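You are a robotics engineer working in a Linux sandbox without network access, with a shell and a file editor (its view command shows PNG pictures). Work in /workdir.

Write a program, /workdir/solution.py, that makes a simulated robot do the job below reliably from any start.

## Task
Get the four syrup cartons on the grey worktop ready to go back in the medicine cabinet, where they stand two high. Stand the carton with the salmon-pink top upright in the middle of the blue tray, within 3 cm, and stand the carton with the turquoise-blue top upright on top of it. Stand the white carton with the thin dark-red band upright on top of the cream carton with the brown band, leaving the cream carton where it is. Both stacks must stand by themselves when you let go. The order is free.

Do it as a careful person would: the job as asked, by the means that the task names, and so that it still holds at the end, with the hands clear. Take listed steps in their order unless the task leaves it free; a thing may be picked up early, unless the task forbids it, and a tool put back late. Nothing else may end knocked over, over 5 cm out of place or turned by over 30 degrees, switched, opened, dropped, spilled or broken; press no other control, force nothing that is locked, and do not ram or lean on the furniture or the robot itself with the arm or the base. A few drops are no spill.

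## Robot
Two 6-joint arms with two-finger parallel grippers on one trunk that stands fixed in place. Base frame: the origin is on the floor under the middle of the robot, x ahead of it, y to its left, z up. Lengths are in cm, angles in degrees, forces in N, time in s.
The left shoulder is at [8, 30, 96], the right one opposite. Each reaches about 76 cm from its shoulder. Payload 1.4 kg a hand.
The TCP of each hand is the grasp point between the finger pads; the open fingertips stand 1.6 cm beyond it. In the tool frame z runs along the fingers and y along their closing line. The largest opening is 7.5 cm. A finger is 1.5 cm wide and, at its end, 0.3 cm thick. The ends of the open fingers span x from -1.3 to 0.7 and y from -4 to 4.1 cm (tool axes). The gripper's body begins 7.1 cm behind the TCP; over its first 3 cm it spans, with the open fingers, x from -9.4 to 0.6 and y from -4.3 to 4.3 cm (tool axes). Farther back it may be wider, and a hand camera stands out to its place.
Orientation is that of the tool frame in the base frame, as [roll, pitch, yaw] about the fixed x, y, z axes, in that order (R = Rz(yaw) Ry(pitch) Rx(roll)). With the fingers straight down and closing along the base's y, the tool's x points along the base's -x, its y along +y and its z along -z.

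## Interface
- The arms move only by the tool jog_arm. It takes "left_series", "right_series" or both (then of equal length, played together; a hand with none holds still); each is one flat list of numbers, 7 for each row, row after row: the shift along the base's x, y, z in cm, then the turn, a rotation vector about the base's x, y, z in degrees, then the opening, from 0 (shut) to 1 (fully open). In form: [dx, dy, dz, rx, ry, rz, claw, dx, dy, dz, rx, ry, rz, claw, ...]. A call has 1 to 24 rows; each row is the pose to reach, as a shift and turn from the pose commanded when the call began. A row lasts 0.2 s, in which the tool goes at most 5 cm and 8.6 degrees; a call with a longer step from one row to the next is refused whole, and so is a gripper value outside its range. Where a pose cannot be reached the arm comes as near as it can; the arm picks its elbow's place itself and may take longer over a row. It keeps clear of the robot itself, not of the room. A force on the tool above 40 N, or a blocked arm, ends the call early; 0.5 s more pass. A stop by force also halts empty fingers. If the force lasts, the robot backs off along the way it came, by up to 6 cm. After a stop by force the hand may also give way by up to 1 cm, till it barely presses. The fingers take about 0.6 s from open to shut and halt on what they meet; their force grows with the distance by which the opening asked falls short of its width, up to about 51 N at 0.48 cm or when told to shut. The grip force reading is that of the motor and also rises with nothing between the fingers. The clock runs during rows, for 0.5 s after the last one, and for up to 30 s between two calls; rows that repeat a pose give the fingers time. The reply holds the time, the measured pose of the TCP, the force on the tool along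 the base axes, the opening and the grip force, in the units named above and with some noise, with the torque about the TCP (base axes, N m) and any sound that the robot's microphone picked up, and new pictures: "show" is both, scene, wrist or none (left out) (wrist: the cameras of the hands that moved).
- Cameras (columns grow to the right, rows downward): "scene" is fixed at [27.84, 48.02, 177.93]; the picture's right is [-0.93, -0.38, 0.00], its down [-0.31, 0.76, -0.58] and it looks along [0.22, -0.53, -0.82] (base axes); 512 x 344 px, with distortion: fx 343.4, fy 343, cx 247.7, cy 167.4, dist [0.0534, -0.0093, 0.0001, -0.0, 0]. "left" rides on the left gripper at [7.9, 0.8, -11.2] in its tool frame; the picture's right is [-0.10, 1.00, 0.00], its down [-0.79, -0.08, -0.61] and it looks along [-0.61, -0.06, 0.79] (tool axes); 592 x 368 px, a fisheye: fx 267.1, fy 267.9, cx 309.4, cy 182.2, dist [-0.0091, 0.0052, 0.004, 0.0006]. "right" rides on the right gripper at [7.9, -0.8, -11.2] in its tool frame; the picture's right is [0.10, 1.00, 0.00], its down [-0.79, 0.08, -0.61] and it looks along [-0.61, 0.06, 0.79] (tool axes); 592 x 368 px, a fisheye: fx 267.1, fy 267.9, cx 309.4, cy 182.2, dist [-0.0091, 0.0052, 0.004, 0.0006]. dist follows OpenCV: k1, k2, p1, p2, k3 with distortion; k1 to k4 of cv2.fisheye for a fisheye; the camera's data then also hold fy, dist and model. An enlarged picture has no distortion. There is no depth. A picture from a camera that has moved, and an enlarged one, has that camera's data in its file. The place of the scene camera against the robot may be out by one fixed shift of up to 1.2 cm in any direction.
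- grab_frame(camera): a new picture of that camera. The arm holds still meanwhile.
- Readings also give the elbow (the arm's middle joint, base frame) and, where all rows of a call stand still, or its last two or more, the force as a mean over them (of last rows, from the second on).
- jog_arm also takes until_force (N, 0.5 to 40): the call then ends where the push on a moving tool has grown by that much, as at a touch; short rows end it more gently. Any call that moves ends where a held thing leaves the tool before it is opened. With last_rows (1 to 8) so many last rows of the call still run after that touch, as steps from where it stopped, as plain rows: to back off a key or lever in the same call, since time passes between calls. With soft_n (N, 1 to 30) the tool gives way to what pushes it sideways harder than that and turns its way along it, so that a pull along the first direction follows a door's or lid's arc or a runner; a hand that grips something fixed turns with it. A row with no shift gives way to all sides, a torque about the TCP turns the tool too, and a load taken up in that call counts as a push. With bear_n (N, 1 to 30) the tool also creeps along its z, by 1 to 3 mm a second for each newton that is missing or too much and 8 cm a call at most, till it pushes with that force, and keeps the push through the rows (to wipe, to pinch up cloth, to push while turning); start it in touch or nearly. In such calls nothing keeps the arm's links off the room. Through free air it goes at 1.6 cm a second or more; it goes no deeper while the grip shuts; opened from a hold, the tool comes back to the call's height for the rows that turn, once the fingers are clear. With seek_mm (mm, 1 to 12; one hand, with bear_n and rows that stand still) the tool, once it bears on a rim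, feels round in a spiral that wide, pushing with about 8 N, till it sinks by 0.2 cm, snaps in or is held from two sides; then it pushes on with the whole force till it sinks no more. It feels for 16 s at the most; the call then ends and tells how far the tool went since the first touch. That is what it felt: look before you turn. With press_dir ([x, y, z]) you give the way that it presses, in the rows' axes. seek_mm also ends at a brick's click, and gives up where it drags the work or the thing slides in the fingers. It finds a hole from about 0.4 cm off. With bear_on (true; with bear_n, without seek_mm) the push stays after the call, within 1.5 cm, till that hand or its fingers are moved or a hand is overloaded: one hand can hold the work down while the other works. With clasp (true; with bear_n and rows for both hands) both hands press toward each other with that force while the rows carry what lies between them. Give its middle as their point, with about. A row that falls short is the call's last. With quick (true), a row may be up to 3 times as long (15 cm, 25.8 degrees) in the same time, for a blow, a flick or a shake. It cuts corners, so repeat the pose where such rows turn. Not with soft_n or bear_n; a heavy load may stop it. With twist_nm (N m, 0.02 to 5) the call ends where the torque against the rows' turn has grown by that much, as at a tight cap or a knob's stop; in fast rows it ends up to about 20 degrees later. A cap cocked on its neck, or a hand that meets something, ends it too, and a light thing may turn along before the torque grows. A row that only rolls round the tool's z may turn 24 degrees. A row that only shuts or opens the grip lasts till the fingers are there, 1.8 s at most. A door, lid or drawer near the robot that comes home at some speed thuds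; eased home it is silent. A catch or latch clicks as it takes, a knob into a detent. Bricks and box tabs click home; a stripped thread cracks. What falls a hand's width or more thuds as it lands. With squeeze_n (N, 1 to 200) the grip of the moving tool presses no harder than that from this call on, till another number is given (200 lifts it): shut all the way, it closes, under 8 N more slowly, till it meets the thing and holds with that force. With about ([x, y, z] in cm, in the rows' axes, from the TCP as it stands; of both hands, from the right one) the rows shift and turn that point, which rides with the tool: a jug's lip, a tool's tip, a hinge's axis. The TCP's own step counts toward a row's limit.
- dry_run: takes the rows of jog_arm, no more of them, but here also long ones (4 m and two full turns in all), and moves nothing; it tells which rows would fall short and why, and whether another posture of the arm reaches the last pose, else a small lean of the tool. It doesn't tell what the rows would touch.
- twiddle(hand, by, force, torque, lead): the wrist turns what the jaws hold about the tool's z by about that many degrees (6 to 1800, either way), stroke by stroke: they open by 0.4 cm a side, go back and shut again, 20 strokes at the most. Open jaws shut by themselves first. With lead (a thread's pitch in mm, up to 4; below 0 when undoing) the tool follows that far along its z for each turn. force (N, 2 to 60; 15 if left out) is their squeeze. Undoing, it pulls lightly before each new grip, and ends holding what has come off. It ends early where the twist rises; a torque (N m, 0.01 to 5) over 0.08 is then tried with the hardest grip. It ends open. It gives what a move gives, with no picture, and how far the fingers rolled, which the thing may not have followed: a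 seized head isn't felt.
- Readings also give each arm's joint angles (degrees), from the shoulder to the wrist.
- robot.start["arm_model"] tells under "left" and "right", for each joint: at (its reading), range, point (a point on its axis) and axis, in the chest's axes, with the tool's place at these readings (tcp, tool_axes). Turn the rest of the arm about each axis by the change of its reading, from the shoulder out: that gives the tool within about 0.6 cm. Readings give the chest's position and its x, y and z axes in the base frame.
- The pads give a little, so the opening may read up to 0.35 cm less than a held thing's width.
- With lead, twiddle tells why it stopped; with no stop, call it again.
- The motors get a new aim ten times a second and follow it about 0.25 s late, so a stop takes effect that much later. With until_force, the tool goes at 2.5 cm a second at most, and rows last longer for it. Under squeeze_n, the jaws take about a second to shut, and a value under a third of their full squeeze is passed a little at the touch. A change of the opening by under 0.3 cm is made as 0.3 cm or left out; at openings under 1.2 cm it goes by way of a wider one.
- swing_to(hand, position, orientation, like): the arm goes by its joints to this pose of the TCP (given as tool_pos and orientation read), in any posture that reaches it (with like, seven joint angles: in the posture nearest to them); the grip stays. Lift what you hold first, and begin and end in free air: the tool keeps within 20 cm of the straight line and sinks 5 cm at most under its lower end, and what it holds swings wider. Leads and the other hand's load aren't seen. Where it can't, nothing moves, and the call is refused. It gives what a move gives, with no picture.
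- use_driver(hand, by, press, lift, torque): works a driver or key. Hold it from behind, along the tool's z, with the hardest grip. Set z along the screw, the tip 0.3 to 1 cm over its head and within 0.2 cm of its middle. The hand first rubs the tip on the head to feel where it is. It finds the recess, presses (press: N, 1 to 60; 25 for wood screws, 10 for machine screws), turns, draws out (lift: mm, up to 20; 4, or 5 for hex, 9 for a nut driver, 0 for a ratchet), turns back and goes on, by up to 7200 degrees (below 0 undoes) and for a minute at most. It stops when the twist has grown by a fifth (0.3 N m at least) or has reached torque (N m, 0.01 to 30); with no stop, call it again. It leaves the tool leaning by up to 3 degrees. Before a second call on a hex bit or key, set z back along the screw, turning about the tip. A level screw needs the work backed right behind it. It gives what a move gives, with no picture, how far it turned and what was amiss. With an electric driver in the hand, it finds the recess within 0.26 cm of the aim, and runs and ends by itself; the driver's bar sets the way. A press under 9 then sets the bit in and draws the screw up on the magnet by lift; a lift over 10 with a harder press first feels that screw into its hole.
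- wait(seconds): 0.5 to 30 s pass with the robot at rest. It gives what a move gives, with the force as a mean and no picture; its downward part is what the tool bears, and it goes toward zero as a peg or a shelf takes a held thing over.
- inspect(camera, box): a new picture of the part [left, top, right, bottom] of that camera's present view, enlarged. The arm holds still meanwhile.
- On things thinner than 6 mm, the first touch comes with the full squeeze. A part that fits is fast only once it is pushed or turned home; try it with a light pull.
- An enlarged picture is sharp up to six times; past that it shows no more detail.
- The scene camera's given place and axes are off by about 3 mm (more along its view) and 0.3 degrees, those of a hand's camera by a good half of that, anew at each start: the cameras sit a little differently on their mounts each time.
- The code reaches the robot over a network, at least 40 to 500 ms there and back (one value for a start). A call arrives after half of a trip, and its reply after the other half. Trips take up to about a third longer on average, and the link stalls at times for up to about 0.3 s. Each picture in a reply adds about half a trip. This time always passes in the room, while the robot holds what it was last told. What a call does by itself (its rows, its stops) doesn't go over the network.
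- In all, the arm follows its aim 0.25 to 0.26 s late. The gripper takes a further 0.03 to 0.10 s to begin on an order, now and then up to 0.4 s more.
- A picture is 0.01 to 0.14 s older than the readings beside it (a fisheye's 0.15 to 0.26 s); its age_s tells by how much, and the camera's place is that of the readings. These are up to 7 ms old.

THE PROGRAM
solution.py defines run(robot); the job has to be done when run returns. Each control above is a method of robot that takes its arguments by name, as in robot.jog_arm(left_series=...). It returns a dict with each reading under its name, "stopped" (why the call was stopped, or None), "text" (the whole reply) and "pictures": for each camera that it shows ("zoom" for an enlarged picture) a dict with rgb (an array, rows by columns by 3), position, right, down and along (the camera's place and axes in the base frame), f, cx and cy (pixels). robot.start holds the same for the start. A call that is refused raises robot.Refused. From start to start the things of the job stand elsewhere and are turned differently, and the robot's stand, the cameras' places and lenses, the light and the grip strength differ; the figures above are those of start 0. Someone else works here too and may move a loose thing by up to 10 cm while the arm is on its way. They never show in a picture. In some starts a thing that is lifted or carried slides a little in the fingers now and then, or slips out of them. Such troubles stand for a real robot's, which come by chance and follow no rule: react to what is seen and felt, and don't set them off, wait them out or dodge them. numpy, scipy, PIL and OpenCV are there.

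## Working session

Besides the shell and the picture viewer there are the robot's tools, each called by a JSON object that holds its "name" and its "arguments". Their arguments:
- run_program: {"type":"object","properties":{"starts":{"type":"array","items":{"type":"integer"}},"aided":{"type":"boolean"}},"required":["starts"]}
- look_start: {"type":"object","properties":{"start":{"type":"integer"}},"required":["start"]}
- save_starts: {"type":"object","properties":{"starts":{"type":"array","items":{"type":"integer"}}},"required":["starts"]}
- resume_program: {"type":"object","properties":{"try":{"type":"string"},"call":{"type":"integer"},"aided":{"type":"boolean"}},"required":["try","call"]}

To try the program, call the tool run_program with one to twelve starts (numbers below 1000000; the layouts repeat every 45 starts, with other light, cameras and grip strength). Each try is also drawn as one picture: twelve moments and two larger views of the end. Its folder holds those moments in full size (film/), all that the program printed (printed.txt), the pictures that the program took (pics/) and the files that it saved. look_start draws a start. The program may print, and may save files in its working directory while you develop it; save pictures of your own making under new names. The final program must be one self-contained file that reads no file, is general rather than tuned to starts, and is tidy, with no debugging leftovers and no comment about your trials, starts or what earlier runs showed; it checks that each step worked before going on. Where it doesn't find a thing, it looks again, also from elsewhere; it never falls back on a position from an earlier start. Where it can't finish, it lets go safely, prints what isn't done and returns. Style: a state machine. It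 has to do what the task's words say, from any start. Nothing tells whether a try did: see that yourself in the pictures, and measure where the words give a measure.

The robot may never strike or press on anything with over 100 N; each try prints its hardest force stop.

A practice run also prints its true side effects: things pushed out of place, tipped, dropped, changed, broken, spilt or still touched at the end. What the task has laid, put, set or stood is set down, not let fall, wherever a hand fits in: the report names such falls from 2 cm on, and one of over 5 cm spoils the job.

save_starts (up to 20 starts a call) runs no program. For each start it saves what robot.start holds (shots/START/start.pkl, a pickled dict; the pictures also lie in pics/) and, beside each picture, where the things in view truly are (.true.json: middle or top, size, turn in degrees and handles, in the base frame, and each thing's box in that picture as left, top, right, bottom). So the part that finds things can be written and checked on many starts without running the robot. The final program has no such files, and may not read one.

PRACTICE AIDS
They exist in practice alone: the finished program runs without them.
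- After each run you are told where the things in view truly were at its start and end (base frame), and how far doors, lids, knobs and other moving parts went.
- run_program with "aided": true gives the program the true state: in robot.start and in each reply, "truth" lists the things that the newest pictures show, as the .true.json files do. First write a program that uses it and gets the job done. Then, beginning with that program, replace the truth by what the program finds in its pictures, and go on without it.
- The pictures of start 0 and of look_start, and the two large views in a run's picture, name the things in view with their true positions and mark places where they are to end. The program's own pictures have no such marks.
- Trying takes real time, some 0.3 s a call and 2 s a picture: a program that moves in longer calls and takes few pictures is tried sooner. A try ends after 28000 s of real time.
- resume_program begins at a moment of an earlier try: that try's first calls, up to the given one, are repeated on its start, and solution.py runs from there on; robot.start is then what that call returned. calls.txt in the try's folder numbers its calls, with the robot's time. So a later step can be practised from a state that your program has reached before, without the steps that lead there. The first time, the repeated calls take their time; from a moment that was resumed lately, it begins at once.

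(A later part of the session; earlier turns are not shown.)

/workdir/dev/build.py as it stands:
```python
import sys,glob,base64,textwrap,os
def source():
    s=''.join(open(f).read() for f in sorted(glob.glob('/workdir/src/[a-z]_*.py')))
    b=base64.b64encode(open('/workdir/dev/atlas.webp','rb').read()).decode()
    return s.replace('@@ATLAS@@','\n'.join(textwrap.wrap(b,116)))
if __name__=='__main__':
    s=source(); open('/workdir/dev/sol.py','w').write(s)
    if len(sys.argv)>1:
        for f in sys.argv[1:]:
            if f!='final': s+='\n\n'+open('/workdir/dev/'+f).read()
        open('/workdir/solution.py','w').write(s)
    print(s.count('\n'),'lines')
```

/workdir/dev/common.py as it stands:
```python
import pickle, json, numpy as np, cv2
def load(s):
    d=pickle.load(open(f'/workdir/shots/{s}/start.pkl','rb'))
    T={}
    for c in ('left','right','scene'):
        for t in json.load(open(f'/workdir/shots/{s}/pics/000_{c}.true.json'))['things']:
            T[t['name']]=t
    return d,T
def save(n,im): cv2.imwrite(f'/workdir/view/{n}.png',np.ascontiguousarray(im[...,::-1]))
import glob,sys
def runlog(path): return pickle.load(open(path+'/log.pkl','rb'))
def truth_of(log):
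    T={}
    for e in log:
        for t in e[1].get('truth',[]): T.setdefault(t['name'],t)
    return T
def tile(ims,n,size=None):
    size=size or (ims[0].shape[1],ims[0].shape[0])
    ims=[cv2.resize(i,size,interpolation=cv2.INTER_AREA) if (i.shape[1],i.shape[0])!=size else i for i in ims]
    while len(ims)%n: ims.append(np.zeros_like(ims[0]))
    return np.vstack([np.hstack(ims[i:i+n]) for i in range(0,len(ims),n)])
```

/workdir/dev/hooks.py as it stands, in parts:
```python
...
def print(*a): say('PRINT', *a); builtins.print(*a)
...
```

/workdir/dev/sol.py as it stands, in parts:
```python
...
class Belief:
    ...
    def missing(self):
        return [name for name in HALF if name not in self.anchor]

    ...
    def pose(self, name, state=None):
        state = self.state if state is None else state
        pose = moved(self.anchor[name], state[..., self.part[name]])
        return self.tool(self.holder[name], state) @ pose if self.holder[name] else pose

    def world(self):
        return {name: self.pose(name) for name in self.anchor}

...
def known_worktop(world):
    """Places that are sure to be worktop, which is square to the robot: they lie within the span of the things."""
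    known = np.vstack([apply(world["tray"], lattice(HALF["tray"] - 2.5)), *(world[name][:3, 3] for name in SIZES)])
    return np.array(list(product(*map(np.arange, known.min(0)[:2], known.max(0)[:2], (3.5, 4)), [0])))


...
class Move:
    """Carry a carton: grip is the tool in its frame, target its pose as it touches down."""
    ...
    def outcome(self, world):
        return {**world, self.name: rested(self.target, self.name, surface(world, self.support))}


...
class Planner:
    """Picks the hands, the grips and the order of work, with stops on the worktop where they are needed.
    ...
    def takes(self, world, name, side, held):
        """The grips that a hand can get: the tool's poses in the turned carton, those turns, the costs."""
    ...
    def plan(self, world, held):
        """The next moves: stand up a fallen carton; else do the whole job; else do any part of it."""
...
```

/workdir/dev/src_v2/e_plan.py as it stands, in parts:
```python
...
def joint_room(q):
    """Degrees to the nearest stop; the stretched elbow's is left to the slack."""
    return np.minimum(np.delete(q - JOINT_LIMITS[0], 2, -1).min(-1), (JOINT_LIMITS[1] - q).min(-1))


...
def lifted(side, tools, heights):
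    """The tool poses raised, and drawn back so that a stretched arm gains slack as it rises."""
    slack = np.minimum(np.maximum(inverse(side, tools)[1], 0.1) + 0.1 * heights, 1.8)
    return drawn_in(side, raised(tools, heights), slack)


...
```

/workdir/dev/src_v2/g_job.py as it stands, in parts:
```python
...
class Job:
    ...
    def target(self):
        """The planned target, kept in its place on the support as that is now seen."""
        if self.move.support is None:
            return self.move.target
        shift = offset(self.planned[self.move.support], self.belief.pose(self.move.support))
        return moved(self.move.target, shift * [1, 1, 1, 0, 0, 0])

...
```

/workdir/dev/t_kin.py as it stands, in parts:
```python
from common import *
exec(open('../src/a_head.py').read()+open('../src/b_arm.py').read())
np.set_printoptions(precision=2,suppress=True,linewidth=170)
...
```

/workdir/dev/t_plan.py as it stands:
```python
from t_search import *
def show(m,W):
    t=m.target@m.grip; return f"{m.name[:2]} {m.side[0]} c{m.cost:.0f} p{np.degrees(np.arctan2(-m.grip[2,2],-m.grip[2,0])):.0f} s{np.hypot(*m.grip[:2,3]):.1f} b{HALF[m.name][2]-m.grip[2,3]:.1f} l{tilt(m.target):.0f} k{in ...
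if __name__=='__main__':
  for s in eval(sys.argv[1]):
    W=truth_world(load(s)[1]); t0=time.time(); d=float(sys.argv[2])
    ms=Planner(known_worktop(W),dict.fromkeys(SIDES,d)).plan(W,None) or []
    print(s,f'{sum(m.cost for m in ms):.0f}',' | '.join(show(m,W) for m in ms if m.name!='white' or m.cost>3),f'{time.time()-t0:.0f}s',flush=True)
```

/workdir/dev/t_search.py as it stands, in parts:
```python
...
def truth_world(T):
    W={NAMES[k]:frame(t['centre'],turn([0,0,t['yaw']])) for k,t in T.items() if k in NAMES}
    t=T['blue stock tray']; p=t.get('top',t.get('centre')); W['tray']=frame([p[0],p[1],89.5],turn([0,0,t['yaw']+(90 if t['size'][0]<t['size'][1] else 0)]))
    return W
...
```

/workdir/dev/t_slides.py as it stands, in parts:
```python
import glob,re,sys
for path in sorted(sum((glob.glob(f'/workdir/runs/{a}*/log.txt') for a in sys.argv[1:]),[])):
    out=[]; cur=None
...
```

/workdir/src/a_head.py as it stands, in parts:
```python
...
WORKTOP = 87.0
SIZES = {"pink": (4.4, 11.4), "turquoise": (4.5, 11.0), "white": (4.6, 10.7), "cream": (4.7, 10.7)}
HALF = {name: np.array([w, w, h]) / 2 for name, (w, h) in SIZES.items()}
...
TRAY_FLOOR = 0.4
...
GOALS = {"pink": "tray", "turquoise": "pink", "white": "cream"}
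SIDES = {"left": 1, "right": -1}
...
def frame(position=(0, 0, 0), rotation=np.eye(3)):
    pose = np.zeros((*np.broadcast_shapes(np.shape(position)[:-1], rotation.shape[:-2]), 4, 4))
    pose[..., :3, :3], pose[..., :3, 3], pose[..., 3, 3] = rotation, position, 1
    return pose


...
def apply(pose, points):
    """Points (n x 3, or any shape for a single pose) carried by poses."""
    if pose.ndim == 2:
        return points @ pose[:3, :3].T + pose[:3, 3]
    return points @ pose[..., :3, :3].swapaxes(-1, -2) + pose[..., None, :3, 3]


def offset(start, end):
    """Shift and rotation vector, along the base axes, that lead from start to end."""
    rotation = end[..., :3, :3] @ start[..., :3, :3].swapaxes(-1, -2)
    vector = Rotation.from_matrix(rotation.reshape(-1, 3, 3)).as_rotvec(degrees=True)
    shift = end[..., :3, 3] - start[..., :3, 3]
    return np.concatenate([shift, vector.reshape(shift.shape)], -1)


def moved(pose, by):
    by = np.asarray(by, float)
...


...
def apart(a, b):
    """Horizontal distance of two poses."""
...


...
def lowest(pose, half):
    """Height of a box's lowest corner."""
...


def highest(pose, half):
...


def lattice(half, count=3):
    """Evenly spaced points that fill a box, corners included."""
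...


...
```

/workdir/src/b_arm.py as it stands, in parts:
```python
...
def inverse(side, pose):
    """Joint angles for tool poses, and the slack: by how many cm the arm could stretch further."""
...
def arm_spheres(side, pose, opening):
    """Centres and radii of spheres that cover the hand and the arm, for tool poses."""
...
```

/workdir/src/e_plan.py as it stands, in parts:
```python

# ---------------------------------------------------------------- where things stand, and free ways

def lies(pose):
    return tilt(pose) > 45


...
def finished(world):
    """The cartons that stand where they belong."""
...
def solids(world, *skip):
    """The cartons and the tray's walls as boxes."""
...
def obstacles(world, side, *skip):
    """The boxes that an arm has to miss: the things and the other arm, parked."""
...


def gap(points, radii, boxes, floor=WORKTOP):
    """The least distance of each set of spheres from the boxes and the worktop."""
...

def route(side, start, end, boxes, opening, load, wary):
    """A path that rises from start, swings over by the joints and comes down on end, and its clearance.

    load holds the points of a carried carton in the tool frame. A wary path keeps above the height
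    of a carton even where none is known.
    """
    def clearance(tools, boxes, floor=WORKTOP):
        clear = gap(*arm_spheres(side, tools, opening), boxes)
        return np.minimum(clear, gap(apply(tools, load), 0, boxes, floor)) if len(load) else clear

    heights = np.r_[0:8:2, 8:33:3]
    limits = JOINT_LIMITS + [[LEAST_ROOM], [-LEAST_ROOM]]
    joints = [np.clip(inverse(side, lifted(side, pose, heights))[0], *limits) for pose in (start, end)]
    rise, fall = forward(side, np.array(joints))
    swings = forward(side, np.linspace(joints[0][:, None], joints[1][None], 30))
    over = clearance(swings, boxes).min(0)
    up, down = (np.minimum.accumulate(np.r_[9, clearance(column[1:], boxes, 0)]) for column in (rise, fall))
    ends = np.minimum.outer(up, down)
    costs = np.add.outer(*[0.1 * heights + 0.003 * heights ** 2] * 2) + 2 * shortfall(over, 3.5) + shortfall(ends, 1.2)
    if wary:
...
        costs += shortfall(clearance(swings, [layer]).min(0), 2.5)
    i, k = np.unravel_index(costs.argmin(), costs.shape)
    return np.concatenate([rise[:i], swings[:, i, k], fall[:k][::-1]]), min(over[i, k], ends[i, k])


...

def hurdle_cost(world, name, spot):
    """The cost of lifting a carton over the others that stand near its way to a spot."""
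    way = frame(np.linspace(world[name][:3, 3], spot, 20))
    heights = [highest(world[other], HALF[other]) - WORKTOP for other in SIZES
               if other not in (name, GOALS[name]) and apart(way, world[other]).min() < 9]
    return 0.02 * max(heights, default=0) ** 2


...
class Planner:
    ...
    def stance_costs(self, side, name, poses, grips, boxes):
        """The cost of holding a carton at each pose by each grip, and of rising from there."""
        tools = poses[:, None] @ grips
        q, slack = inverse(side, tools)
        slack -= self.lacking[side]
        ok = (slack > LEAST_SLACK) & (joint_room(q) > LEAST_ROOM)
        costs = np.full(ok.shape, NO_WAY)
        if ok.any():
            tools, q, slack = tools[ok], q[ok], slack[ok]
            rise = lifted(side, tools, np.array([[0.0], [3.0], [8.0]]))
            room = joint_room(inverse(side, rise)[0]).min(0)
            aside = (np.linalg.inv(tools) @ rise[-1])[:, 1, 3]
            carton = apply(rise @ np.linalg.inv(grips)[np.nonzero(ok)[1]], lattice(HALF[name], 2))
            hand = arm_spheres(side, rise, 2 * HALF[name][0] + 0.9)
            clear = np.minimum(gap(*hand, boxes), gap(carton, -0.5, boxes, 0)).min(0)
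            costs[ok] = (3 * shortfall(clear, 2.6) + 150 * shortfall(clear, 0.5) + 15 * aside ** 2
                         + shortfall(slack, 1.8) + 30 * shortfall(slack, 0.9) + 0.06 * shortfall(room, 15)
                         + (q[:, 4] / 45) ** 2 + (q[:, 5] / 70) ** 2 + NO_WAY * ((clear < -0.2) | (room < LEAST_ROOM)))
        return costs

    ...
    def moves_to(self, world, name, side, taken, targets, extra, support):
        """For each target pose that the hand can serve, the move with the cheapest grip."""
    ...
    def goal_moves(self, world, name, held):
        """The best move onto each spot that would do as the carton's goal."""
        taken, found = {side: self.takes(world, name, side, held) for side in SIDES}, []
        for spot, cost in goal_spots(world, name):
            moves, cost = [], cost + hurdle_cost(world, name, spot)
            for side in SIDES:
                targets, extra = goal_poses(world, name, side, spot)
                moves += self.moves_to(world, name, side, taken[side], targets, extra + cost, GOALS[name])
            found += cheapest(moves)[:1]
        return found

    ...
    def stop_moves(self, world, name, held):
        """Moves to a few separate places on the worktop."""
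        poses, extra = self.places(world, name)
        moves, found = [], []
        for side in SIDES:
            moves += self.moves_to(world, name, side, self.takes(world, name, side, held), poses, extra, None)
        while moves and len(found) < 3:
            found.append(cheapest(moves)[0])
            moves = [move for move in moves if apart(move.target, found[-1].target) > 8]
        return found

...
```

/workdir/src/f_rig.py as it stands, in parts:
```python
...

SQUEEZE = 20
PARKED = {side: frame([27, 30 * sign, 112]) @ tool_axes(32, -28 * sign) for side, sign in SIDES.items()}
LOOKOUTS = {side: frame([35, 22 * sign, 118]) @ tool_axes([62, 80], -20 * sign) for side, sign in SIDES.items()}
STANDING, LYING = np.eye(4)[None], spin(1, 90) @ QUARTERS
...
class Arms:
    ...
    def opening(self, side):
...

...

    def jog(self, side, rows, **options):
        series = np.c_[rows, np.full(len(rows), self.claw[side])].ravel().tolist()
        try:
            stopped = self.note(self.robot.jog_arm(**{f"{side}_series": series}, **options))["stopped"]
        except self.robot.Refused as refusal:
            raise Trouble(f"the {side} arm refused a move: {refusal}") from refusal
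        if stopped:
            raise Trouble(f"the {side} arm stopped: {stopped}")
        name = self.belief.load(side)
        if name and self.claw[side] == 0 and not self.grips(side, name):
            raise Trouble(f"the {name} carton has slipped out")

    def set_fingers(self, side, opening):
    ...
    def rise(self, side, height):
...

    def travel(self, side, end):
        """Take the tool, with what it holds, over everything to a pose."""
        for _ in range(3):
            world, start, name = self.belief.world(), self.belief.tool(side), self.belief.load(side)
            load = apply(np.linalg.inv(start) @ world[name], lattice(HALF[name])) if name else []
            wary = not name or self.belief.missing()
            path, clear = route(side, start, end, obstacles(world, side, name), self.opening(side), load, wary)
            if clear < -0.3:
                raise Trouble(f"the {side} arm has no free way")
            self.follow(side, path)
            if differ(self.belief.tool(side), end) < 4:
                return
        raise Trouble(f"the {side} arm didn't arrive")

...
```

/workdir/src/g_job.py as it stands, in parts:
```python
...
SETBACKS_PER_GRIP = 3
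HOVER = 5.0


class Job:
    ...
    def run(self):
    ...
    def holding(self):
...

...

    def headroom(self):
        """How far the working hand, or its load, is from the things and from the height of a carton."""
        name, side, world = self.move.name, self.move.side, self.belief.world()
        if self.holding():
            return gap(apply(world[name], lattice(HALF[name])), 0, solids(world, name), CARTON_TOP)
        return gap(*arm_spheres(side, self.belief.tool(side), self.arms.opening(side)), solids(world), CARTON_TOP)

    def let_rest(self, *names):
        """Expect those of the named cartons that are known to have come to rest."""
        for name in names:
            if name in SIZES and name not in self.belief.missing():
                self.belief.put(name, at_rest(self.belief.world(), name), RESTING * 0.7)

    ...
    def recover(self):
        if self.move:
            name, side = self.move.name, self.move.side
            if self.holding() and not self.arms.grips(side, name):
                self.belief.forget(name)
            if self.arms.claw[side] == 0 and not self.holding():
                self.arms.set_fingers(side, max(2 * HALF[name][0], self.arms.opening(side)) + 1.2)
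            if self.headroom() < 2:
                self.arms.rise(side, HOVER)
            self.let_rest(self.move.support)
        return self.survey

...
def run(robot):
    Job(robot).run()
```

```bash
cd /workdir/dev; cat t_lie.py t_search.py | head -70; for d in ../runs/01[7-9]* ../runs/02[3-6]*; do grep -H -B0 'left the tool' $d/log.txt | grep '#' | sed -e 's/.*runs\///; s/\/log.txt//; s/ F\[.*stopped in row/ row/; s/(.*//; s/  */ /g' | cut -c1-150; done
```

```text
from t_search import *
rng=np.random.default_rng(int(sys.argv[1])); ok=0; N=0
for s in range(int(sys.argv[1]),45,2):
    W=truth_world(load(s)[1]); P=Planner(known_worktop(W),dict.fromkeys(SIDES,0.))
    name=['pink','turquoise','white'][s%3]; goal=W['cream' if name=='white' else 'tray']
    while 1:
        xy=W[name][:2,3]+rng.uniform(0.1,1)*(goal[:2,3]-W[name][:2,3])+rng.normal(0,3,2); T=frame([*xy,0])@spin(2,rng.uniform(0,360))@rested(spin(1,90),name,87)
        if gap(apply(T,lattice(HALF[name],6)),0,solids(W,name),0)>0.2: break
    W[name]=T; out=[]; t0=time.time(); intray=support_of(W,T)
    side=nearest_side(T[:3,3]); d=T[:2,3]-arm_base(side)[:2]; phi=(np.degrees(np.arctan2(T[1,2],T[0,2])-np.arctan2(d[1],d[0]))+180)%360-180
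    for k in range(4):
        ms=P.plan(W,None)
        if not ms: out.append('FAIL'); break
        m=ms[0]; out.append(f"{m.side[0]} c{m.cost:.0f} {m.target[:2,3].round()}"); W=m.outcome(W)
        if not lies(W[name]): ok+=1; break
    N+=1; print(s,name[:2],xy.round(),f'r{np.linalg.norm(d):.0f} phi{phi:.0f}',intray or '',out,f'{time.time()-t0:.0f}s',flush=True)
print(ok,N)
import os; os.environ['OMP_NUM_THREADS']='1'
from common import *
from sol import *
import time
np.set_printoptions(precision=2,suppress=True,linewidth=170)
NAMES={'vitamin C syrup carton':'pink','multivitamin carton':'turquoise','allergy syrup carton':'white','cough syrup carton':'cream'}
def truth_world(T):
    W={NAMES[k]:frame(t['centre'],turn([0,0,t['yaw']])) for k,t in T.items() if k in NAMES}
    t=T['blue stock tray']; p=t.get('top',t.get('centre')); W['tray']=frame([p[0],p[1],89.5],turn([0,0,t['yaw']+(90 if t['size'][0]<t['size'][1] else 0)]))
    return W
def readpose(r,h): return frame(r[h+'_tool_pos'],Rotation.from_euler('xyz',r[h+'_orientation'],degrees=True).as_matrix())
if __name__=='__main__':
  rng=np.random.default_rng(0); errs=pickle.load(open('scene_err.pkl','rb'))
  for path in sorted(glob.glob('../runs/00[67]_*')):
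    L=runlog(path); W=truth_world(truth_of(L))
    for tag,r,_ in L:
        if 'left_tool_pos' in r: last=r
        if tag!='start' and 'scene' in r.get('pictures',{}): break
    v=View('scene',r['pictures']['scene']); v.cover([arm_spheres(h,readpose(last,h),7.5) for h in SIDES],[])
    x=errs[path]; v.pose=moved(v.given,-x[:6])
    t0=time.time(); f=fit_tray(v); e=offset(W['tray'],f.pose); print(path[-11:],'tray',e[:2],round((e[5]+90)%180-90,1),round(f.quality,2),f.area,round(time.time()-t0,2),end=' | ')
    for n in SIZES:
        t0=time.time(); P=frame(field(1.5)[:,None]+UP*(WORKTOP+HALF[n][2]),turn(np.outer(np.arange(0,360,22.5),UP))).reshape(-1,4,4)
        B=sift(v,n,P,np.diag([.5,.5,0,0,0,8.])**2,3,rng); s=likeness(v,n,np.array(B+[W[n]]),.5)[0]
        print(n[:2],[f'{apart(b,W[n]):.1f}/{offset(b,W[n])[5]:.0f}' for b in B[:1]],s,end=' ')
    print(round(time.time()-t0,2))
017_start91: #68 t128.9 r 24r d[21.29 -5.15 2.23] -> [ 73.24 -18.23 112.74] err[-4.45 0.01 9.69] 6.2deg sl2.97 row 15 
023_start180: #68 t101.2 r 16r d[20.39 7.84 1.78] -> [ 67.98 -13.98 107.43] err[-7.35 -4.08 5.65] 11.4deg sl7.34 row 9 
024_start193: #65 t103.6 r 17r d[18.45 9.54 4.15] -> [ 53.47 -16.80 102.96] err[-17.55 -9.02 0.99] 26.7deg sl17.29 row 4 
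024_start193: #123 t175.0 r 16r d[21.83 16.67 13.65] -> [ 55.96 -23.12 104.33] err[-13.74 -14.48 -7.08] 3.7deg sl19.41 row 6 
024_start194: #109 t150.4 r 20r d[24.13 11.01 17.06] -> [ 45.21 -26.37 105.44] err[-22.84 -10.60 -9.02] 13.1deg sl24.93 row 6 
024_start196: #78 t142.9 r 6r d[-0.01 -0.00 3.50] -> [ 47.72 -6.76 100.21] err[-0.13 0.02 -0.97] 0.9deg sl7.05 row 6 
025_start203: #66 t116.9 r 15r d[24.54 -1.92 2.37] -> [ 60.45 -25.52 104.67] err[-16.51 2.47 3.12] 6.2deg sl16.64 row 5 
025_start207: #69 t108.5 l 21r d[18.61 25.82 13.98] -> [ 55.22 -11.64 107.38] err[ -8.60 -17.24 -3.73] 18.8deg sl3.57 row 10 
025_start210: #110 t200.6 l 13r d[-8.28 -6.99 12.31] -> [ 49.94 15.06 110.26] err[4.90 2.69 0.46] 4.4deg sl7.88 row 7 
026_start213: #65 t136.2 l 15r d[ -4.74 -17.07 12.47] -> [ 49.33 4.58 109.34] err[ 4.69 6.78 -1.35] 3.8deg sl12.03 row 7 
026_start213: #117 t198.5 l 7r d[ 0.90 -0.45 2.44] -> [50.21 8.74 96.05] err[ 0.58 -0.29 1.10] 1.7deg sl17.18 row 7 
026_start223: #26 t49.5 r 6r d[0.27 0.09 2.11] -> [ 53.52 -17.89 100.83] err[0.32 0.15 0.57] 1.1deg sl11.06 row 6 
026_start223: #87 t132.3 r 16r d[ -5.09 -19.10 13.16] -> [ 52.05 -0.12 110.38] err[3.29 5.76 0.79] 5.9deg sl6.04 row 9 
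026_start223: #145 t193.7 l 20r d[-3.57 2.07 5.35] -> [ 50.79 2.59 101.58] err[ 0.74 -2.80 2.76] 51.7deg sl2.09 row 6 grep: ../runs/019_start91/log.txt: No such file or directory
```

```bash
cd /workdir/dev; (python t_lie.py 0 > /tmp/l0.txt & python t_lie.py 1 > /tmp/l1.txt; wait); cat /tmp/l0.txt /tmp/l1.txt | cut -c1-150
```

```text
0 pi [ 67. -14.] r63 phi-13 tray ['r c278 [ 50. -15.]', 'r c251 [53.  9.]', 'l c40 [ 50. -15.]'] 3s
2 wh [55. 14.] r51 phi-118  ['r c69 [ 54. -22.]', 'r c27 [ 54. -22.]'] 1s
4 tu [ 64. -24.] r59 phi81  ['l c1 [54. -0.]', 'r c30 [76. -3.]', 'FAIL'] 4s
6 pi [76. -9.] r73 phi37 tray ['l c0 [47.  0.]', 'FAIL'] 2s
8 wh [57. -8.] r56 phi-4  ['r c110 [53. -1.]', 'l c74 [53. -1.]', 'r c32 [ 46. -33.]'] 3s
10 tu [52. -9.] r51 phi-176  ['r c35 [ 46. -26.]'] 1s
12 pi [58.  4.] r58 phi0  ['l c99 [44. 15.]', 'r c71 [44. 11.]', 'l c19 [44. 11.]'] 3s
14 wh [49.  5.] r50 phi28  ['r c40 [44. 12.]', 'l c21 [44.  0.]'] 3s
16 tu [73. -8.] r71 phi161 tray ['r c33 [ 45. -20.]'] 1s
18 pi [ 65. -15.] r61 phi-110  ['r c131 [ 49. -26.]'] 1s
20 wh [54. -1.] r56 phi-127  ['l c58 [45. 11.]', 'r c23 [ 45. -25.]'] 2s
22 tu [ 70. -16.] r65 phi-6 tray ['l c0 [48. -3.]', 'r c6 [76. -8.]', 'FAIL'] 5s
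24 pi [72. -2.] r71 phi1 tray ['l c1 [57. -4.]', 'FAIL'] 2s
26 wh [50.  0.] r53 phi19  ['l c65 [48.  3.]', 'r c40 [44. 11.]', 'l c21 [44.  7.]'] 4s
28 tu [ 67. -19.] r62 phi-64  ['r c158 [48.  6.]', 'l c36 [44. 10.]'] 3s
30 pi [59.  1.] r60 phi45  ['l c45 [ 45. -10.]', 'r c21 [45. -2.]'] 2s
32 wh [45. 18.] r41 phi-160  ['l c49 [54. 14.]', 'l c28 [58. 14.]'] 3s
34 tu [ 77. -26.] r71 phi-5 tray ['r c1 [63. -4.]', 'r c115 [ 50. -10.]', 'r c80 [50. -6.]', 'l c42 [ 54. -14.]'] 4s
36 pi [ 55. -18.] r51 phi36  ['l c1 [54. -8.]', 'r c62 [47.  4.]', 'l c24 [47.  4.]'] 3s
38 wh [46.  8.] r46 phi-27  ['l c73 [48.  9.]', 'r c55 [45. 13.]', 'l c21 [45.  9.]'] 3s
40 tu [ 48. -45.] r44 phi-159  ['r c20 [35. -1.]'] 2s
42 pi [ 47. -18.] r42 phi155  ['r c19 [ 43. -15.]'] 2s
44 wh [53.  2.] r55 phi74  ['r c124 [45.  9.]', 'r c93 [52.  9.]', 'l c25 [62.  9.]'] 3s
18 23
1 tu [ 68. -35.] r62 phi99  ['l c0 [59. -4.]', 'r c16 [ 81. -18.]', 'FAIL'] 5s
3 pi [67.  7.] r65 phi35 tray ['r c67 [ 38. -12.]', 'l c22 [42. 24.]'] 4s
5 wh [65.  6.] r64 phi-37  ['r c8 [ 79. -14.]', 'r c16 [ 78. -14.]', 'FAIL'] 4s
7 tu [75. -9.] r72 phi-55 tray ['l c0 [53. -1.]', 'r c49 [ 74. -13.]', 'FAIL'] 7s
9 pi [ 56. -11.] r54 phi-82  ['l c43 [ 44. -16.]', 'r c19 [ 51. -12.]'] 3s
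11 wh [61. 15.] r57 phi151  ['l c22 [49. 16.]'] 1s
13 tu [74. -3.] r73 phi-109 tray ['l c0 [58.  3.]', 'r c19 [71. -8.]', 'FAIL'] 6s
15 pi [ 57. -10.] r55 phi54  ['l c1 [49.  1.]', 'FAIL'] 3s
17 wh [45. 11.] r44 phi35  ['r c2 [75. -6.]', 'l c63 [ 49. -13.]', 'r c23 [ 49. -13.]'] 5s
19 tu [ 65. -23.] r60 phi39  ['r c165 [52. -9.]', 'l c62 [44. 11.]'] 2s
21 pi [ 73. -13.] r69 phi177 tray ['r c28 [ 52. -27.]'] 1s
23 wh [59. -7.] r58 phi-140  ['r c152 [56. -5.]', 'r c23 [ 52. -13.]'] 2s
25 tu [ 65. -22.] r59 phi62  ['r c57 [44. 14.]', 'l c20 [44.  2.]'] 4s
27 pi [44. -4.] r46 phi-0  ['l c97 [48. -8.]', 'r c41 [ 44. -12.]'] 2s
29 wh [ 48. -11.] r46 phi-166  ['r c72 [40. -8.]', 'l c29 [40. -8.]'] 2s
31 tu [ 63. -40.] r58 phi66  ['r c105 [ 41. -30.]', 'r c55 [ 41. -34.]', 'r c20 [ 48. -46.]'] 6s
33 pi [67. -8.] r65 phi58  ['r c172 [ 45. -26.]', 'r c108 [ 49. -14.]', 'l c83 [ 45. -26.]', 'r c19 [ 45. -14.]'] 6s
35 wh [53.  4.] r54 phi143  ['l c24 [53. 13.]'] 1s
37 tu [ 49. -25.] r43 phi27  ['r c72 [51. -1.]', 'l c46 [58. -1.]', 'r c20 [ 48. -29.]'] 5s
39 pi [75. -8.] r72 phi30 tray ['l c1 [44. -4.]', 'FAIL'] 3s
41 wh [39.  4.] r42 phi78  ['r c61 [52.  5.]', 'l c25 [45.  9.]'] 3s
43 tu [ 49. -23.] r44 phi-29  ['r c0 [49. -6.]', 'r c21 [77. -3.]', 'FAIL'] 4s
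15 22
```

```bash
cd /workdir && cat > dev/edit.py <<'E'
def sub(p,*pairs):
    p='/workdir/src/'+p; s=open(p).read()
    for a,b in pairs:
        assert s.count(a)==1,(p,a,s.count(a))
        s=s.replace(a,b)
    open(p,'w').write(s)
E
cd dev && python - <<'E'
from edit import sub
sub('e_plan.py',
('''def route(side, start, end, boxes, opening, load, wary):
    """A path that rises from start, swings over by the joints and comes down on end, and its clearance.

    load holds the points of a carried carton in the tool frame. A wary path keeps above the height
    of a carton even where none is known.
    """
    def clearance(tools, boxes, floor=WORKTOP):
        clear = gap(*arm_spheres(side, tools, opening), boxes)
        return np.minimum(clear, gap(apply(tools, load), 0, boxes, floor)) if len(load) else clear

''','''def route(side, start, end, boxes, clearance, wary):
    """A path that rises from start, swings over by the joints and comes down on end, and its clearance.

    clearance tells how far the arm and its load are from boxes, at tool poses. A wary path keeps
    above the height of a carton even where none is known.
    """
'''),
('''    over = clearance(swings, boxes).min(0)
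    up, down = (np.minimum.accumulate(np.r_[9, clearance(column[1:], boxes, 0)]) for column in (rise, fall))
''','''    over = clearance(side, swings, boxes).min(0)
    up, down = (np.minimum.accumulate(np.r_[9, clearance(side, column[1:], boxes, 0)]) for column in (rise, fall))
'''),
("clearance(swings, [layer])","clearance(side, swings, [layer])"),
('''            rise = lifted(side, tools, np.array([[0.0], [3.0], [8.0]]))
            room = joint_room(inverse(side, rise)[0]).min(0)
            aside = (np.linalg.inv(tools) @ rise[-1])[:, 1, 3]
            carton = apply(rise @ np.linalg.inv(grips)[np.nonzero(ok)[1]], lattice(HALF[name], 2))
            hand = arm_spheres(side, rise, 2 * HALF[name][0] + 0.9)
            clear = np.minimum(gap(*hand, boxes), gap(carton, -0.5, boxes, 0)).min(0)
''','''            rise = lifted(side, tools, np.array([[0.0], [3.0], [8.0], [11.0]]))
            room = joint_room(inverse(side, rise[:3])[0]).min(0)
            aside = (np.linalg.inv(tools) @ rise[2])[:, 1, 3]
            carton = apply(rise @ np.linalg.inv(grips)[np.nonzero(ok)[1]], lattice(HALF[name], 2))
            hand = arm_spheres(side, rise[:3], 2 * HALF[name][0] + 0.9)
            clear = np.minimum(gap(*hand, boxes).min(0), gap(carton, -0.5, boxes, 0).min(0))
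'''))
sub('f_rig.py',
('''    def jog(self''','''    def clearance(self, side, tools, boxes, floor=WORKTOP):
        """How far an arm and its load would be from the boxes at tool poses, and the load from the floor."""
        clear, name = gap(*arm_spheres(side, tools, self.opening(side)), boxes), self.belief.load(side)
        if not name:
            return clear
        carton = tools @ np.linalg.inv(self.belief.tool(side)) @ self.belief.pose(name)
        return np.minimum(clear, gap(apply(carton, lattice(HALF[name])), 0, boxes, floor))

    def jog(self'''),
('''            world, start, name = self.belief.world(), self.belief.tool(side), self.belief.load(side)
            load = apply(np.linalg.inv(start) @ world[name], lattice(HALF[name])) if name else []
            wary = not name or self.belief.missing()
            path, clear = route(side, start, end, obstacles(world, side, name), self.opening(side), load, wary)
''','''            name = self.belief.load(side)
            boxes, wary = obstacles(self.belief.world(), side, name), not name or self.belief.missing()
            path, clear = route(side, self.belief.tool(side), end, boxes, self.clearance, wary)
'''),
('''    def travel(self''','''    def back_off(self, side):
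        """Rise, if the hand or its load is down among the things and comes no closer to any of them by it."""
        tool, boxes = self.belief.tool(side), solids(self.belief.world(), self.belief.load(side))
        clear = self.clearance(side, lifted(side, tool, np.arange(HOVER + 1)), boxes, 0)
        if self.clearance(side, tool, [*boxes, CARTON_LAYER]) < 2 and clear.min() > min(clear[0], 1.3) - 0.3:
            self.rise(side, HOVER)

    def travel(self'''),
("SQUEEZE = 20\n","SQUEEZE = 20\nHOVER = 5.0\n"))
sub('e_plan.py',
('''        layer = frame([75, 0, WORKTOP]), np.array([40, 70, CARTON_TOP - WORKTOP])
''',''),("[layer]","[CARTON_LAYER]"),
('''# ---------------------------------------------------------------- where things stand, and free ways
''','''# ---------------------------------------------------------------- where things stand, and free ways

CARTON_LAYER = frame([75, 0, WORKTOP]), np.array([40, 70, 2 * HALF["pink"][2]])

'''))
sub('a_head.py',('CARTON_TOP = WORKTOP + 2 * HALF["pink"][2]\n',''))
s=open('/workdir/src/g_job.py').read()
sub('g_job.py',("HOVER = 5.0\n",""),(s[s.index("    def headroom"):s.index("    def let_rest")],""),
('''            if self.headroom() < 2:
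                self.arms.rise(side, HOVER)
''','''            self.arms.back_off(side)
'''))
E
cat > x_moved.py <<'E'
def _main(job):
    rng = np.random.default_rng(int(job.eyes.lenses['scene'].image.sum()) % 10000); n = [0]
    events = {int(k): None for k in rng.choice(6, 2, replace=False)}
    choose = job.choose
    def wrapped():
        if not job.belief.missing():
            if n[0] in events:
                W = job.belief.world(); done = finished(W); fixed = done | {GOALS[d] for d in done}
                if job.holding(): names = [GOALS[job.move.name]] * 3 + [k for k in W if k != job.move.name]
                else: names = [k for k in GOALS] * 2 + list(W)
                names = [k for k in names if k not in fixed]
                for _ in range(100 if names else 0):
                    name = rng.choice(names); a = rng.uniform(0, 7); d = rng.uniform(2, 10) * np.array([np.cos(a), np.sin(a), 0])
                    T = moved(W[name], [*d, 0, 0, rng.uniform(-20, 20)]); W2 = {**W, name: T}
                    if all(gap(apply(W2[k], lattice(HALF[k], 4)), 0, solids(W2, k), 0) > 2.5 for k in SIZES if k not in fixed and not job.belief.holder[k]) and np.linalg.norm(T[:2, 3] - [6, 0]) < np.linalg.norm(W[name][:2, 3] - [6, 0]) + 2:
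                        job.belief.anchor[name] = moved(job.belief.anchor[name], offset(W[name], T)); print('SHIFT', name, d[:2], job.holding()); break
            n[0] += 1
        return choose()
    job.choose = wrapped
    job.run()
E
python build.py hooks.py x_moved.py; python t_plan.py "(32,12,28,41,44,33,11)" 0.2
```

```text
1828 lines
32 21 pi l c2 p20 s0.0 b3.5 l0 k1.8 o0.0 | tu r c2 p25 s0.0 b4.5 l0 k2.0 | wh r c17 p42 s0.0 b2.5 l0 k3.9 9s
12 62 pi r c23 p42 s0.0 b1.5 l0 k4.5 STOP[44. 15.] | pi l c17 p15 s0.6 b2.5 l4 k1.2 o1.8 | tu l c21 p11 s1.2 b1.5 l8 k1.3 29s
28 54 pi l c19 p42 s0.0 b1.5 l0 k16.4 STOP[44.  6.] | pi r c11 p15 s1.2 b2.5 l0 k1.1 o1.8 | tu r c23 p15 s1.2 b2.5 l8 k1.4 43s
41 55 tu r c14 p42 s0.0 b4.5 l0 k1.9 STOP[ 70. -31.] | pi r c22 p11 s1.7 b1.5 l4 k1.6 o1.8 | tu r c19 p11 s0.6 b1.5 l8 k1.4 44s
44 43 tu r c21 p42 s1.2 b4.5 l0 k2.7 STOP[ 70. -23.] | pi r c14 p25 s1.2 b4.5 l4 k1.5 o1.8 | tu r c8 p15 s0.0 b2.5 l4 k1.5 26s
33 54 pi r c18 p55 s0.0 b2.5 l0 k14.1 STOP[ 45. -14.] | pi r c16 p15 s0.6 b2.5 l4 k1.2 o1.8 | tu r c20 p11 s1.2 b1.5 l8 k1.3 29s
11 43 pi l c13 p9 s0.0 b1.5 l0 k1.2 o1.8 | tu r c14 p32 s0.0 b4.5 l0 k5.4 STOP[49. 16.] | tu l c15 p9 s1.2 b1.5 l4 k1.1 73s
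```

```bash
cd /workdir/dev && cat > t_route2.py <<'E'
from t_plan import *
def route_of(W,m):
    def clearance(side,tools,boxes,floor=WORKTOP):
        return np.minimum(gap(*arm_spheres(side,tools,4.5),boxes),gap(apply(tools@np.linalg.inv(m.grip),lattice(HALF[m.name])),0,boxes,floor))
    p,c=route(m.side,lifted(m.side,W[m.name]@m.grip,3.5),lifted(m.side,m.target@m.grip,5.),obstacles(W,m.side,m.name),clearance,False)
    return c,lowest(p@np.linalg.inv(m.grip),HALF[m.name]).max()-87
if __name__=='__main__':
  for s in eval(sys.argv[1]):
    W=truth_world(load(s)[1]); P=Planner(known_worktop(W),dict.fromkeys(SIDES,float(sys.argv[2]))); ms=P.plan(W,None); out=[]
    for m in ms:
        c,h=route_of(W,m); out.append(f"{m.name[:2]} {m.side[0]} c{m.cost:.0f} cl{c:.1f} h{h:.0f}"+('' if m.support else ' STOP')); W0=W; W=m.outcome(W)
    print(s,' | '.join(out),flush=True)
    if len(sys.argv)>3:
        for side in SIDES:
            g,t,c=P.takes(W0,'white',side,None); i=c.argmin(); print(side,c[i],show(Move(0,'white',side,t[i]@g[i],W0['white'],None),W0))
        m=ms[-1]; T=W0['white']@m.grip
        for h in (0,3,6,8,9,10,11,12,13): L=lifted(m.side,T,float(h)); print(h,L[:3,3],gap(apply(L@np.linalg.inv(m.grip),lattice(HALF['white'],5)),0,solids(W0,'white'),0),gap(apply(L@np.linalg.inv(m.grip),lattice(HALF['white'],2)),0,solids(W0,'white'),0))
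E
python t_route2.py "(32,)" 0.2 v
```

```text
32 pi l c2 cl3.7 h9 | tu r c2 cl3.5 h17 | wh r c17 cl-1.2 h16
left 26.447022847836532 wh l c0 p20 s1.7 b1.5 l0 k33.2 STOP[42. 17.]
right 15.518681723325368 wh r c0 p42 s0.0 b2.5 l0 k4.1 STOP[42. 17.]
0 [41.6  17.   95.15] 1.5357537 1.5974503
3 [41.6  17.   98.15] 1.5357537 1.5974503
6 [ 41.45  16.23 101.15] 0.77124715 0.93642324
8 [ 41.17  14.77 103.15] -0.66428506 0.030390501
9 [ 41.01  13.97 104.15] -1.2466787 -0.49129736
10 [ 40.84  13.11 105.15] -0.700006 -0.3105843
11 [ 40.67  12.21 106.15] 0.299994 0.299994
12 [ 40.48  11.24 107.15] 1.299994 1.299994
13 [ 40.28  10.2  108.15] 2.299994 2.299994
```

```bash
cd /workdir/dev && python - <<'E'
from edit import sub
sub('e_plan.py',
('''            rise = lifted(side, tools, np.array([[0.0], [3.0], [8.0], [11.0]]))
            room = joint_room(inverse(side, rise[:3])[0]).min(0)
            aside = (np.linalg.inv(tools) @ rise[2])[:, 1, 3]
            carton = apply(rise @ np.linalg.inv(grips)[np.nonzero(ok)[1]], lattice(HALF[name], 2))
            hand = arm_spheres(side, rise[:3], 2 * HALF[name][0] + 0.9)
''','''            rise = lifted(side, tools, np.array([[0.0], [3.0], [7.5], [9.5]]))
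            room = joint_room(inverse(side, rise[:3])[0]).min(0)
            aside = (np.linalg.inv(tools) @ rise[2])[:, 1, 3]
            carton = apply(rise[[0, 2, 3]] @ np.linalg.inv(grips)[np.nonzero(ok)[1]], lattice(HALF[name]))
            hand = arm_spheres(side, rise[:3], 2 * HALF[name][0] + 0.9)
'''))
E
python build.py hooks.py x_moved.py; (python t_route2.py "range(0,45,2)" 0.2 > /tmp/p1.txt & python t_route2.py "range(1,45,2)" 0.2 > /tmp/p2.txt; wait); sort -n /tmp/p1.txt /tmp/p2.txt
```

```text
1828 lines
0 wh l c0 cl3.5 h20 | pi r c25 cl3.4 h9 | tu r c24 cl3.4 h19
1 wh l c0 cl3.7 h18 | pi r c17 cl3.0 h9 | tu r c23 cl4.4 h19
2 wh l c2 cl2.6 h16 | pi r c16 cl3.0 h9 | tu r c23 cl4.4 h19
3 pi l c1 cl3.3 h11 | wh l c2 cl1.8 h16 | tu r c10 cl2.7 h21
4 pi r c21 cl2.6 h14 | wh l c1 cl4.2 h16 | tu r c19 cl3.5 h17
5 wh l c0 cl3.4 h22 | pi r c9 cl2.8 h9 | tu r c14 cl3.5 h19
6 wh l c0 cl3.7 h20 | pi r c16 cl3.3 h11 | tu r c11 cl3.5 h17
7 wh l c0 cl3.4 h20 | pi r c3 cl3.9 h11 | tu r c8 cl3.5 h17
8 pi r c19 cl1.3 h14 | wh r c1 cl3.3 h16 | tu r c1 cl2.7 h17
9 pi r c15 cl2.8 h14 | tu r c16 cl3.2 h17 | wh r c0 cl3.4 h18
10 pi l c1 cl2.5 h13 | wh l c3 cl1.6 h16 | tu r c3 cl3.5 h17
11 pi l c13 cl2.1 h14 | wh l c1 cl3.4 h18 | tu r c14 cl3.5 h33 STOP | tu l c15 cl3.5 h17
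12 pi r c23 cl2.8 h5 STOP | pi l c14 cl2.7 h13 | wh r c1 cl3.2 h22 | tu l c21 cl3.6 h25
13 wh l c0 cl3.8 h20 | pi r c15 cl2.7 h9 | tu r c5 cl3.5 h17
14 pi r c9 cl3.3 h9 | wh l c1 cl3.4 h18 | tu r c1 cl2.8 h21
15 wh l c1 cl3.0 h18 | pi r c24 cl3.3 h10 | tu r c23 cl3.5 h17
16 pi r c15 cl2.6 h22 | wh r c1 cl3.6 h22 | tu r c5 cl3.5 h17
17 wh l c1 cl3.6 h20 | pi r c3 cl3.1 h12 | tu r c8 cl3.4 h17
18 wh r c1 cl3.5 h20 | pi r c14 cl2.9 h10 | tu r c18 cl2.5 h19
19 wh l c1 cl3.3 h18 | pi r c5 cl3.2 h10 | tu r c12 cl3.5 h17
20 pi r c8 cl2.7 h16 | tu r c7 cl1.7 h17 | wh l c1 cl4.4 h18
21 pi r c18 cl3.0 h9 | wh l c0 cl3.4 h18 | tu r c8 cl3.9 h19
22 wh l c0 cl3.6 h20 | pi r c6 cl2.3 h14 | tu r c10 cl3.5 h17
23 wh r c3 cl3.4 h20 | pi r c4 cl3.2 h9 | tu r c11 cl3.5 h19
24 pi r c21 cl1.5 h14 | tu r c11 cl3.5 h17 | wh l c1 cl3.6 h18
25 pi r c14 cl2.6 h15 | tu r c14 cl3.5 h17 | wh l c0 cl3.6 h16
26 pi r c11 cl2.8 h11 | tu r c9 cl3.5 h17 | wh r c1 cl3.4 h22
27 pi l c0 cl3.7 h10 | tu l c0 cl3.5 h19 | wh l c1 cl3.5 h20
28 pi l c19 cl3.1 h6 STOP | pi r c11 cl2.6 h13 | wh r c0 cl3.4 h16 | tu r c23 cl3.9 h19
29 pi r c5 cl2.5 h15 | wh r c1 cl3.4 h18 | tu r c2 cl3.1 h23
30 pi l c16 cl2.7 h9 | tu l c20 cl3.5 h17 | wh l c3 cl3.5 h18
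31 pi r c16 cl4.1 h9 | wh l c1 cl3.4 h16 | tu r c10 cl3.5 h17
32 pi l c2 cl3.7 h9 | tu r c2 cl3.5 h17 | wh r c20 cl1.6 h16
33 pi r c18 cl1.8 h14 STOP | wh l c0 cl3.4 h20 | pi r c16 cl2.0 h16 | tu r c20 cl3.5 h17
34 wh r c1 cl3.6 h20 | pi r c14 cl2.9 h10 | tu r c8 cl1.9 h17
35 pi r c22 cl1.8 h15 | wh r c2 cl3.2 h16 | tu r c12 cl2.3 h23
36 pi r c4 cl3.1 h15 | wh l c1 cl3.4 h24 | tu r c5 cl2.8 h21
37 wh l c0 cl3.4 h18 | pi r c11 cl3.1 h10 | tu r c14 cl3.5 h17
38 pi r c13 cl0.9 h11 | wh r c0 cl3.4 h20 | tu l c6 cl3.3 h28
39 wh l c1 cl3.4 h18 | pi r c8 cl2.9 h11 | tu r c9 cl3.5 h19
40 pi r c1 cl3.4 h10 | wh r c2 cl3.4 h18 | tu r c2 cl3.3 h17
41 tu r c14 cl3.6 h17 STOP | pi r c22 cl3.4 h9 | wh l c1 cl3.3 h18 | tu r c19 cl3.7 h17
42 wh l c0 cl3.3 h20 | pi r c12 cl3.5 h13 | tu r c9 cl3.5 h17
43 pi r c25 cl3.0 h13 | wh r c0 cl3.3 h18 | tu r c19 cl3.5 h17
44 wh l c0 cl3.7 h20 | tu r c21 cl1.8 h15 STOP | pi r c14 cl3.0 h10 | tu r c8 cl3.7 h21
```

```bash
cd /workdir/dev && python - <<'E'
from edit import sub
sub('e_plan.py',
('''def hurdle_cost(world, name, spot):
    """The cost of lifting a carton over the others that stand near its way to a spot."""
    way = frame(np.linspace(world[name][:3, 3], spot, 20))
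    heights = [highest(world[other], HALF[other]) - WORKTOP for other in SIZES
               if other not in (name, GOALS[name]) and apart(way, world[other]).min() < 9]
    return 0.02 * max(heights, default=0) ** 2
''','''def hurdle_costs(world, name, spots):
    """The cost of lifting a carton over the others that stand near its way to each spot."""
    way = frame(np.linspace(world[name][:3, 3], spots, 20))
    heights = [(highest(world[other], HALF[other]) - WORKTOP) * (apart(way, world[other]).min(0) < 9)
               for other in SIZES if other not in (name, GOALS[name])]
    return 0.02 * np.max(heights, 0) ** 2
'''),
("cost + hurdle_cost(world, name, spot)","cost + hurdle_costs(world, name, spot)"),
('''        moves, found = [], []
        for side in SIDES:
            moves += self.moves_to(world, name, side, self.takes''','''        moves, found, extra = [], [], extra + hurdle_costs(world, name, poses[:, :3, 3])
        for side in SIDES:
            moves += self.moves_to(world, name, side, self.takes'''))
E
python build.py hooks.py x_moved.py; (python t_route2.py "(11,28,41)" 0.2 > /tmp/p1.txt & python t_route2.py "(12,33,44)" 0.2 > /tmp/p2.txt; wait); sort -n /tmp/p1.txt /tmp/p2.txt
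```

```text
1828 lines
11 pi l c13 cl2.1 h14 | wh l c1 cl3.4 h18 | tu r c14 cl3.5 h5 STOP | tu l c15 cl2.3 h23
12 pi r c25 cl2.8 h5 STOP | pi l c14 cl2.7 h13 | wh r c1 cl3.2 h22 | tu l c21 cl3.6 h25
28 pi l c19 cl3.2 h6 STOP | pi r c11 cl2.6 h13 | wh r c0 cl3.4 h16 | tu r c23 cl3.9 h19
33 pi l c19 cl3.5 h5 STOP | pi r c14 cl2.0 h13 | wh l c0 cl3.4 h20 | tu r c20 cl3.5 h17
41 tu r c14 cl3.6 h17 STOP | pi r c22 cl3.4 h9 | wh l c1 cl3.3 h18 | tu r c19 cl3.7 h17
44 wh l c0 cl3.7 h20 | tu r c21 cl1.8 h15 STOP | pi r c14 cl3.0 h10 | tu r c8 cl3.7 h21
```

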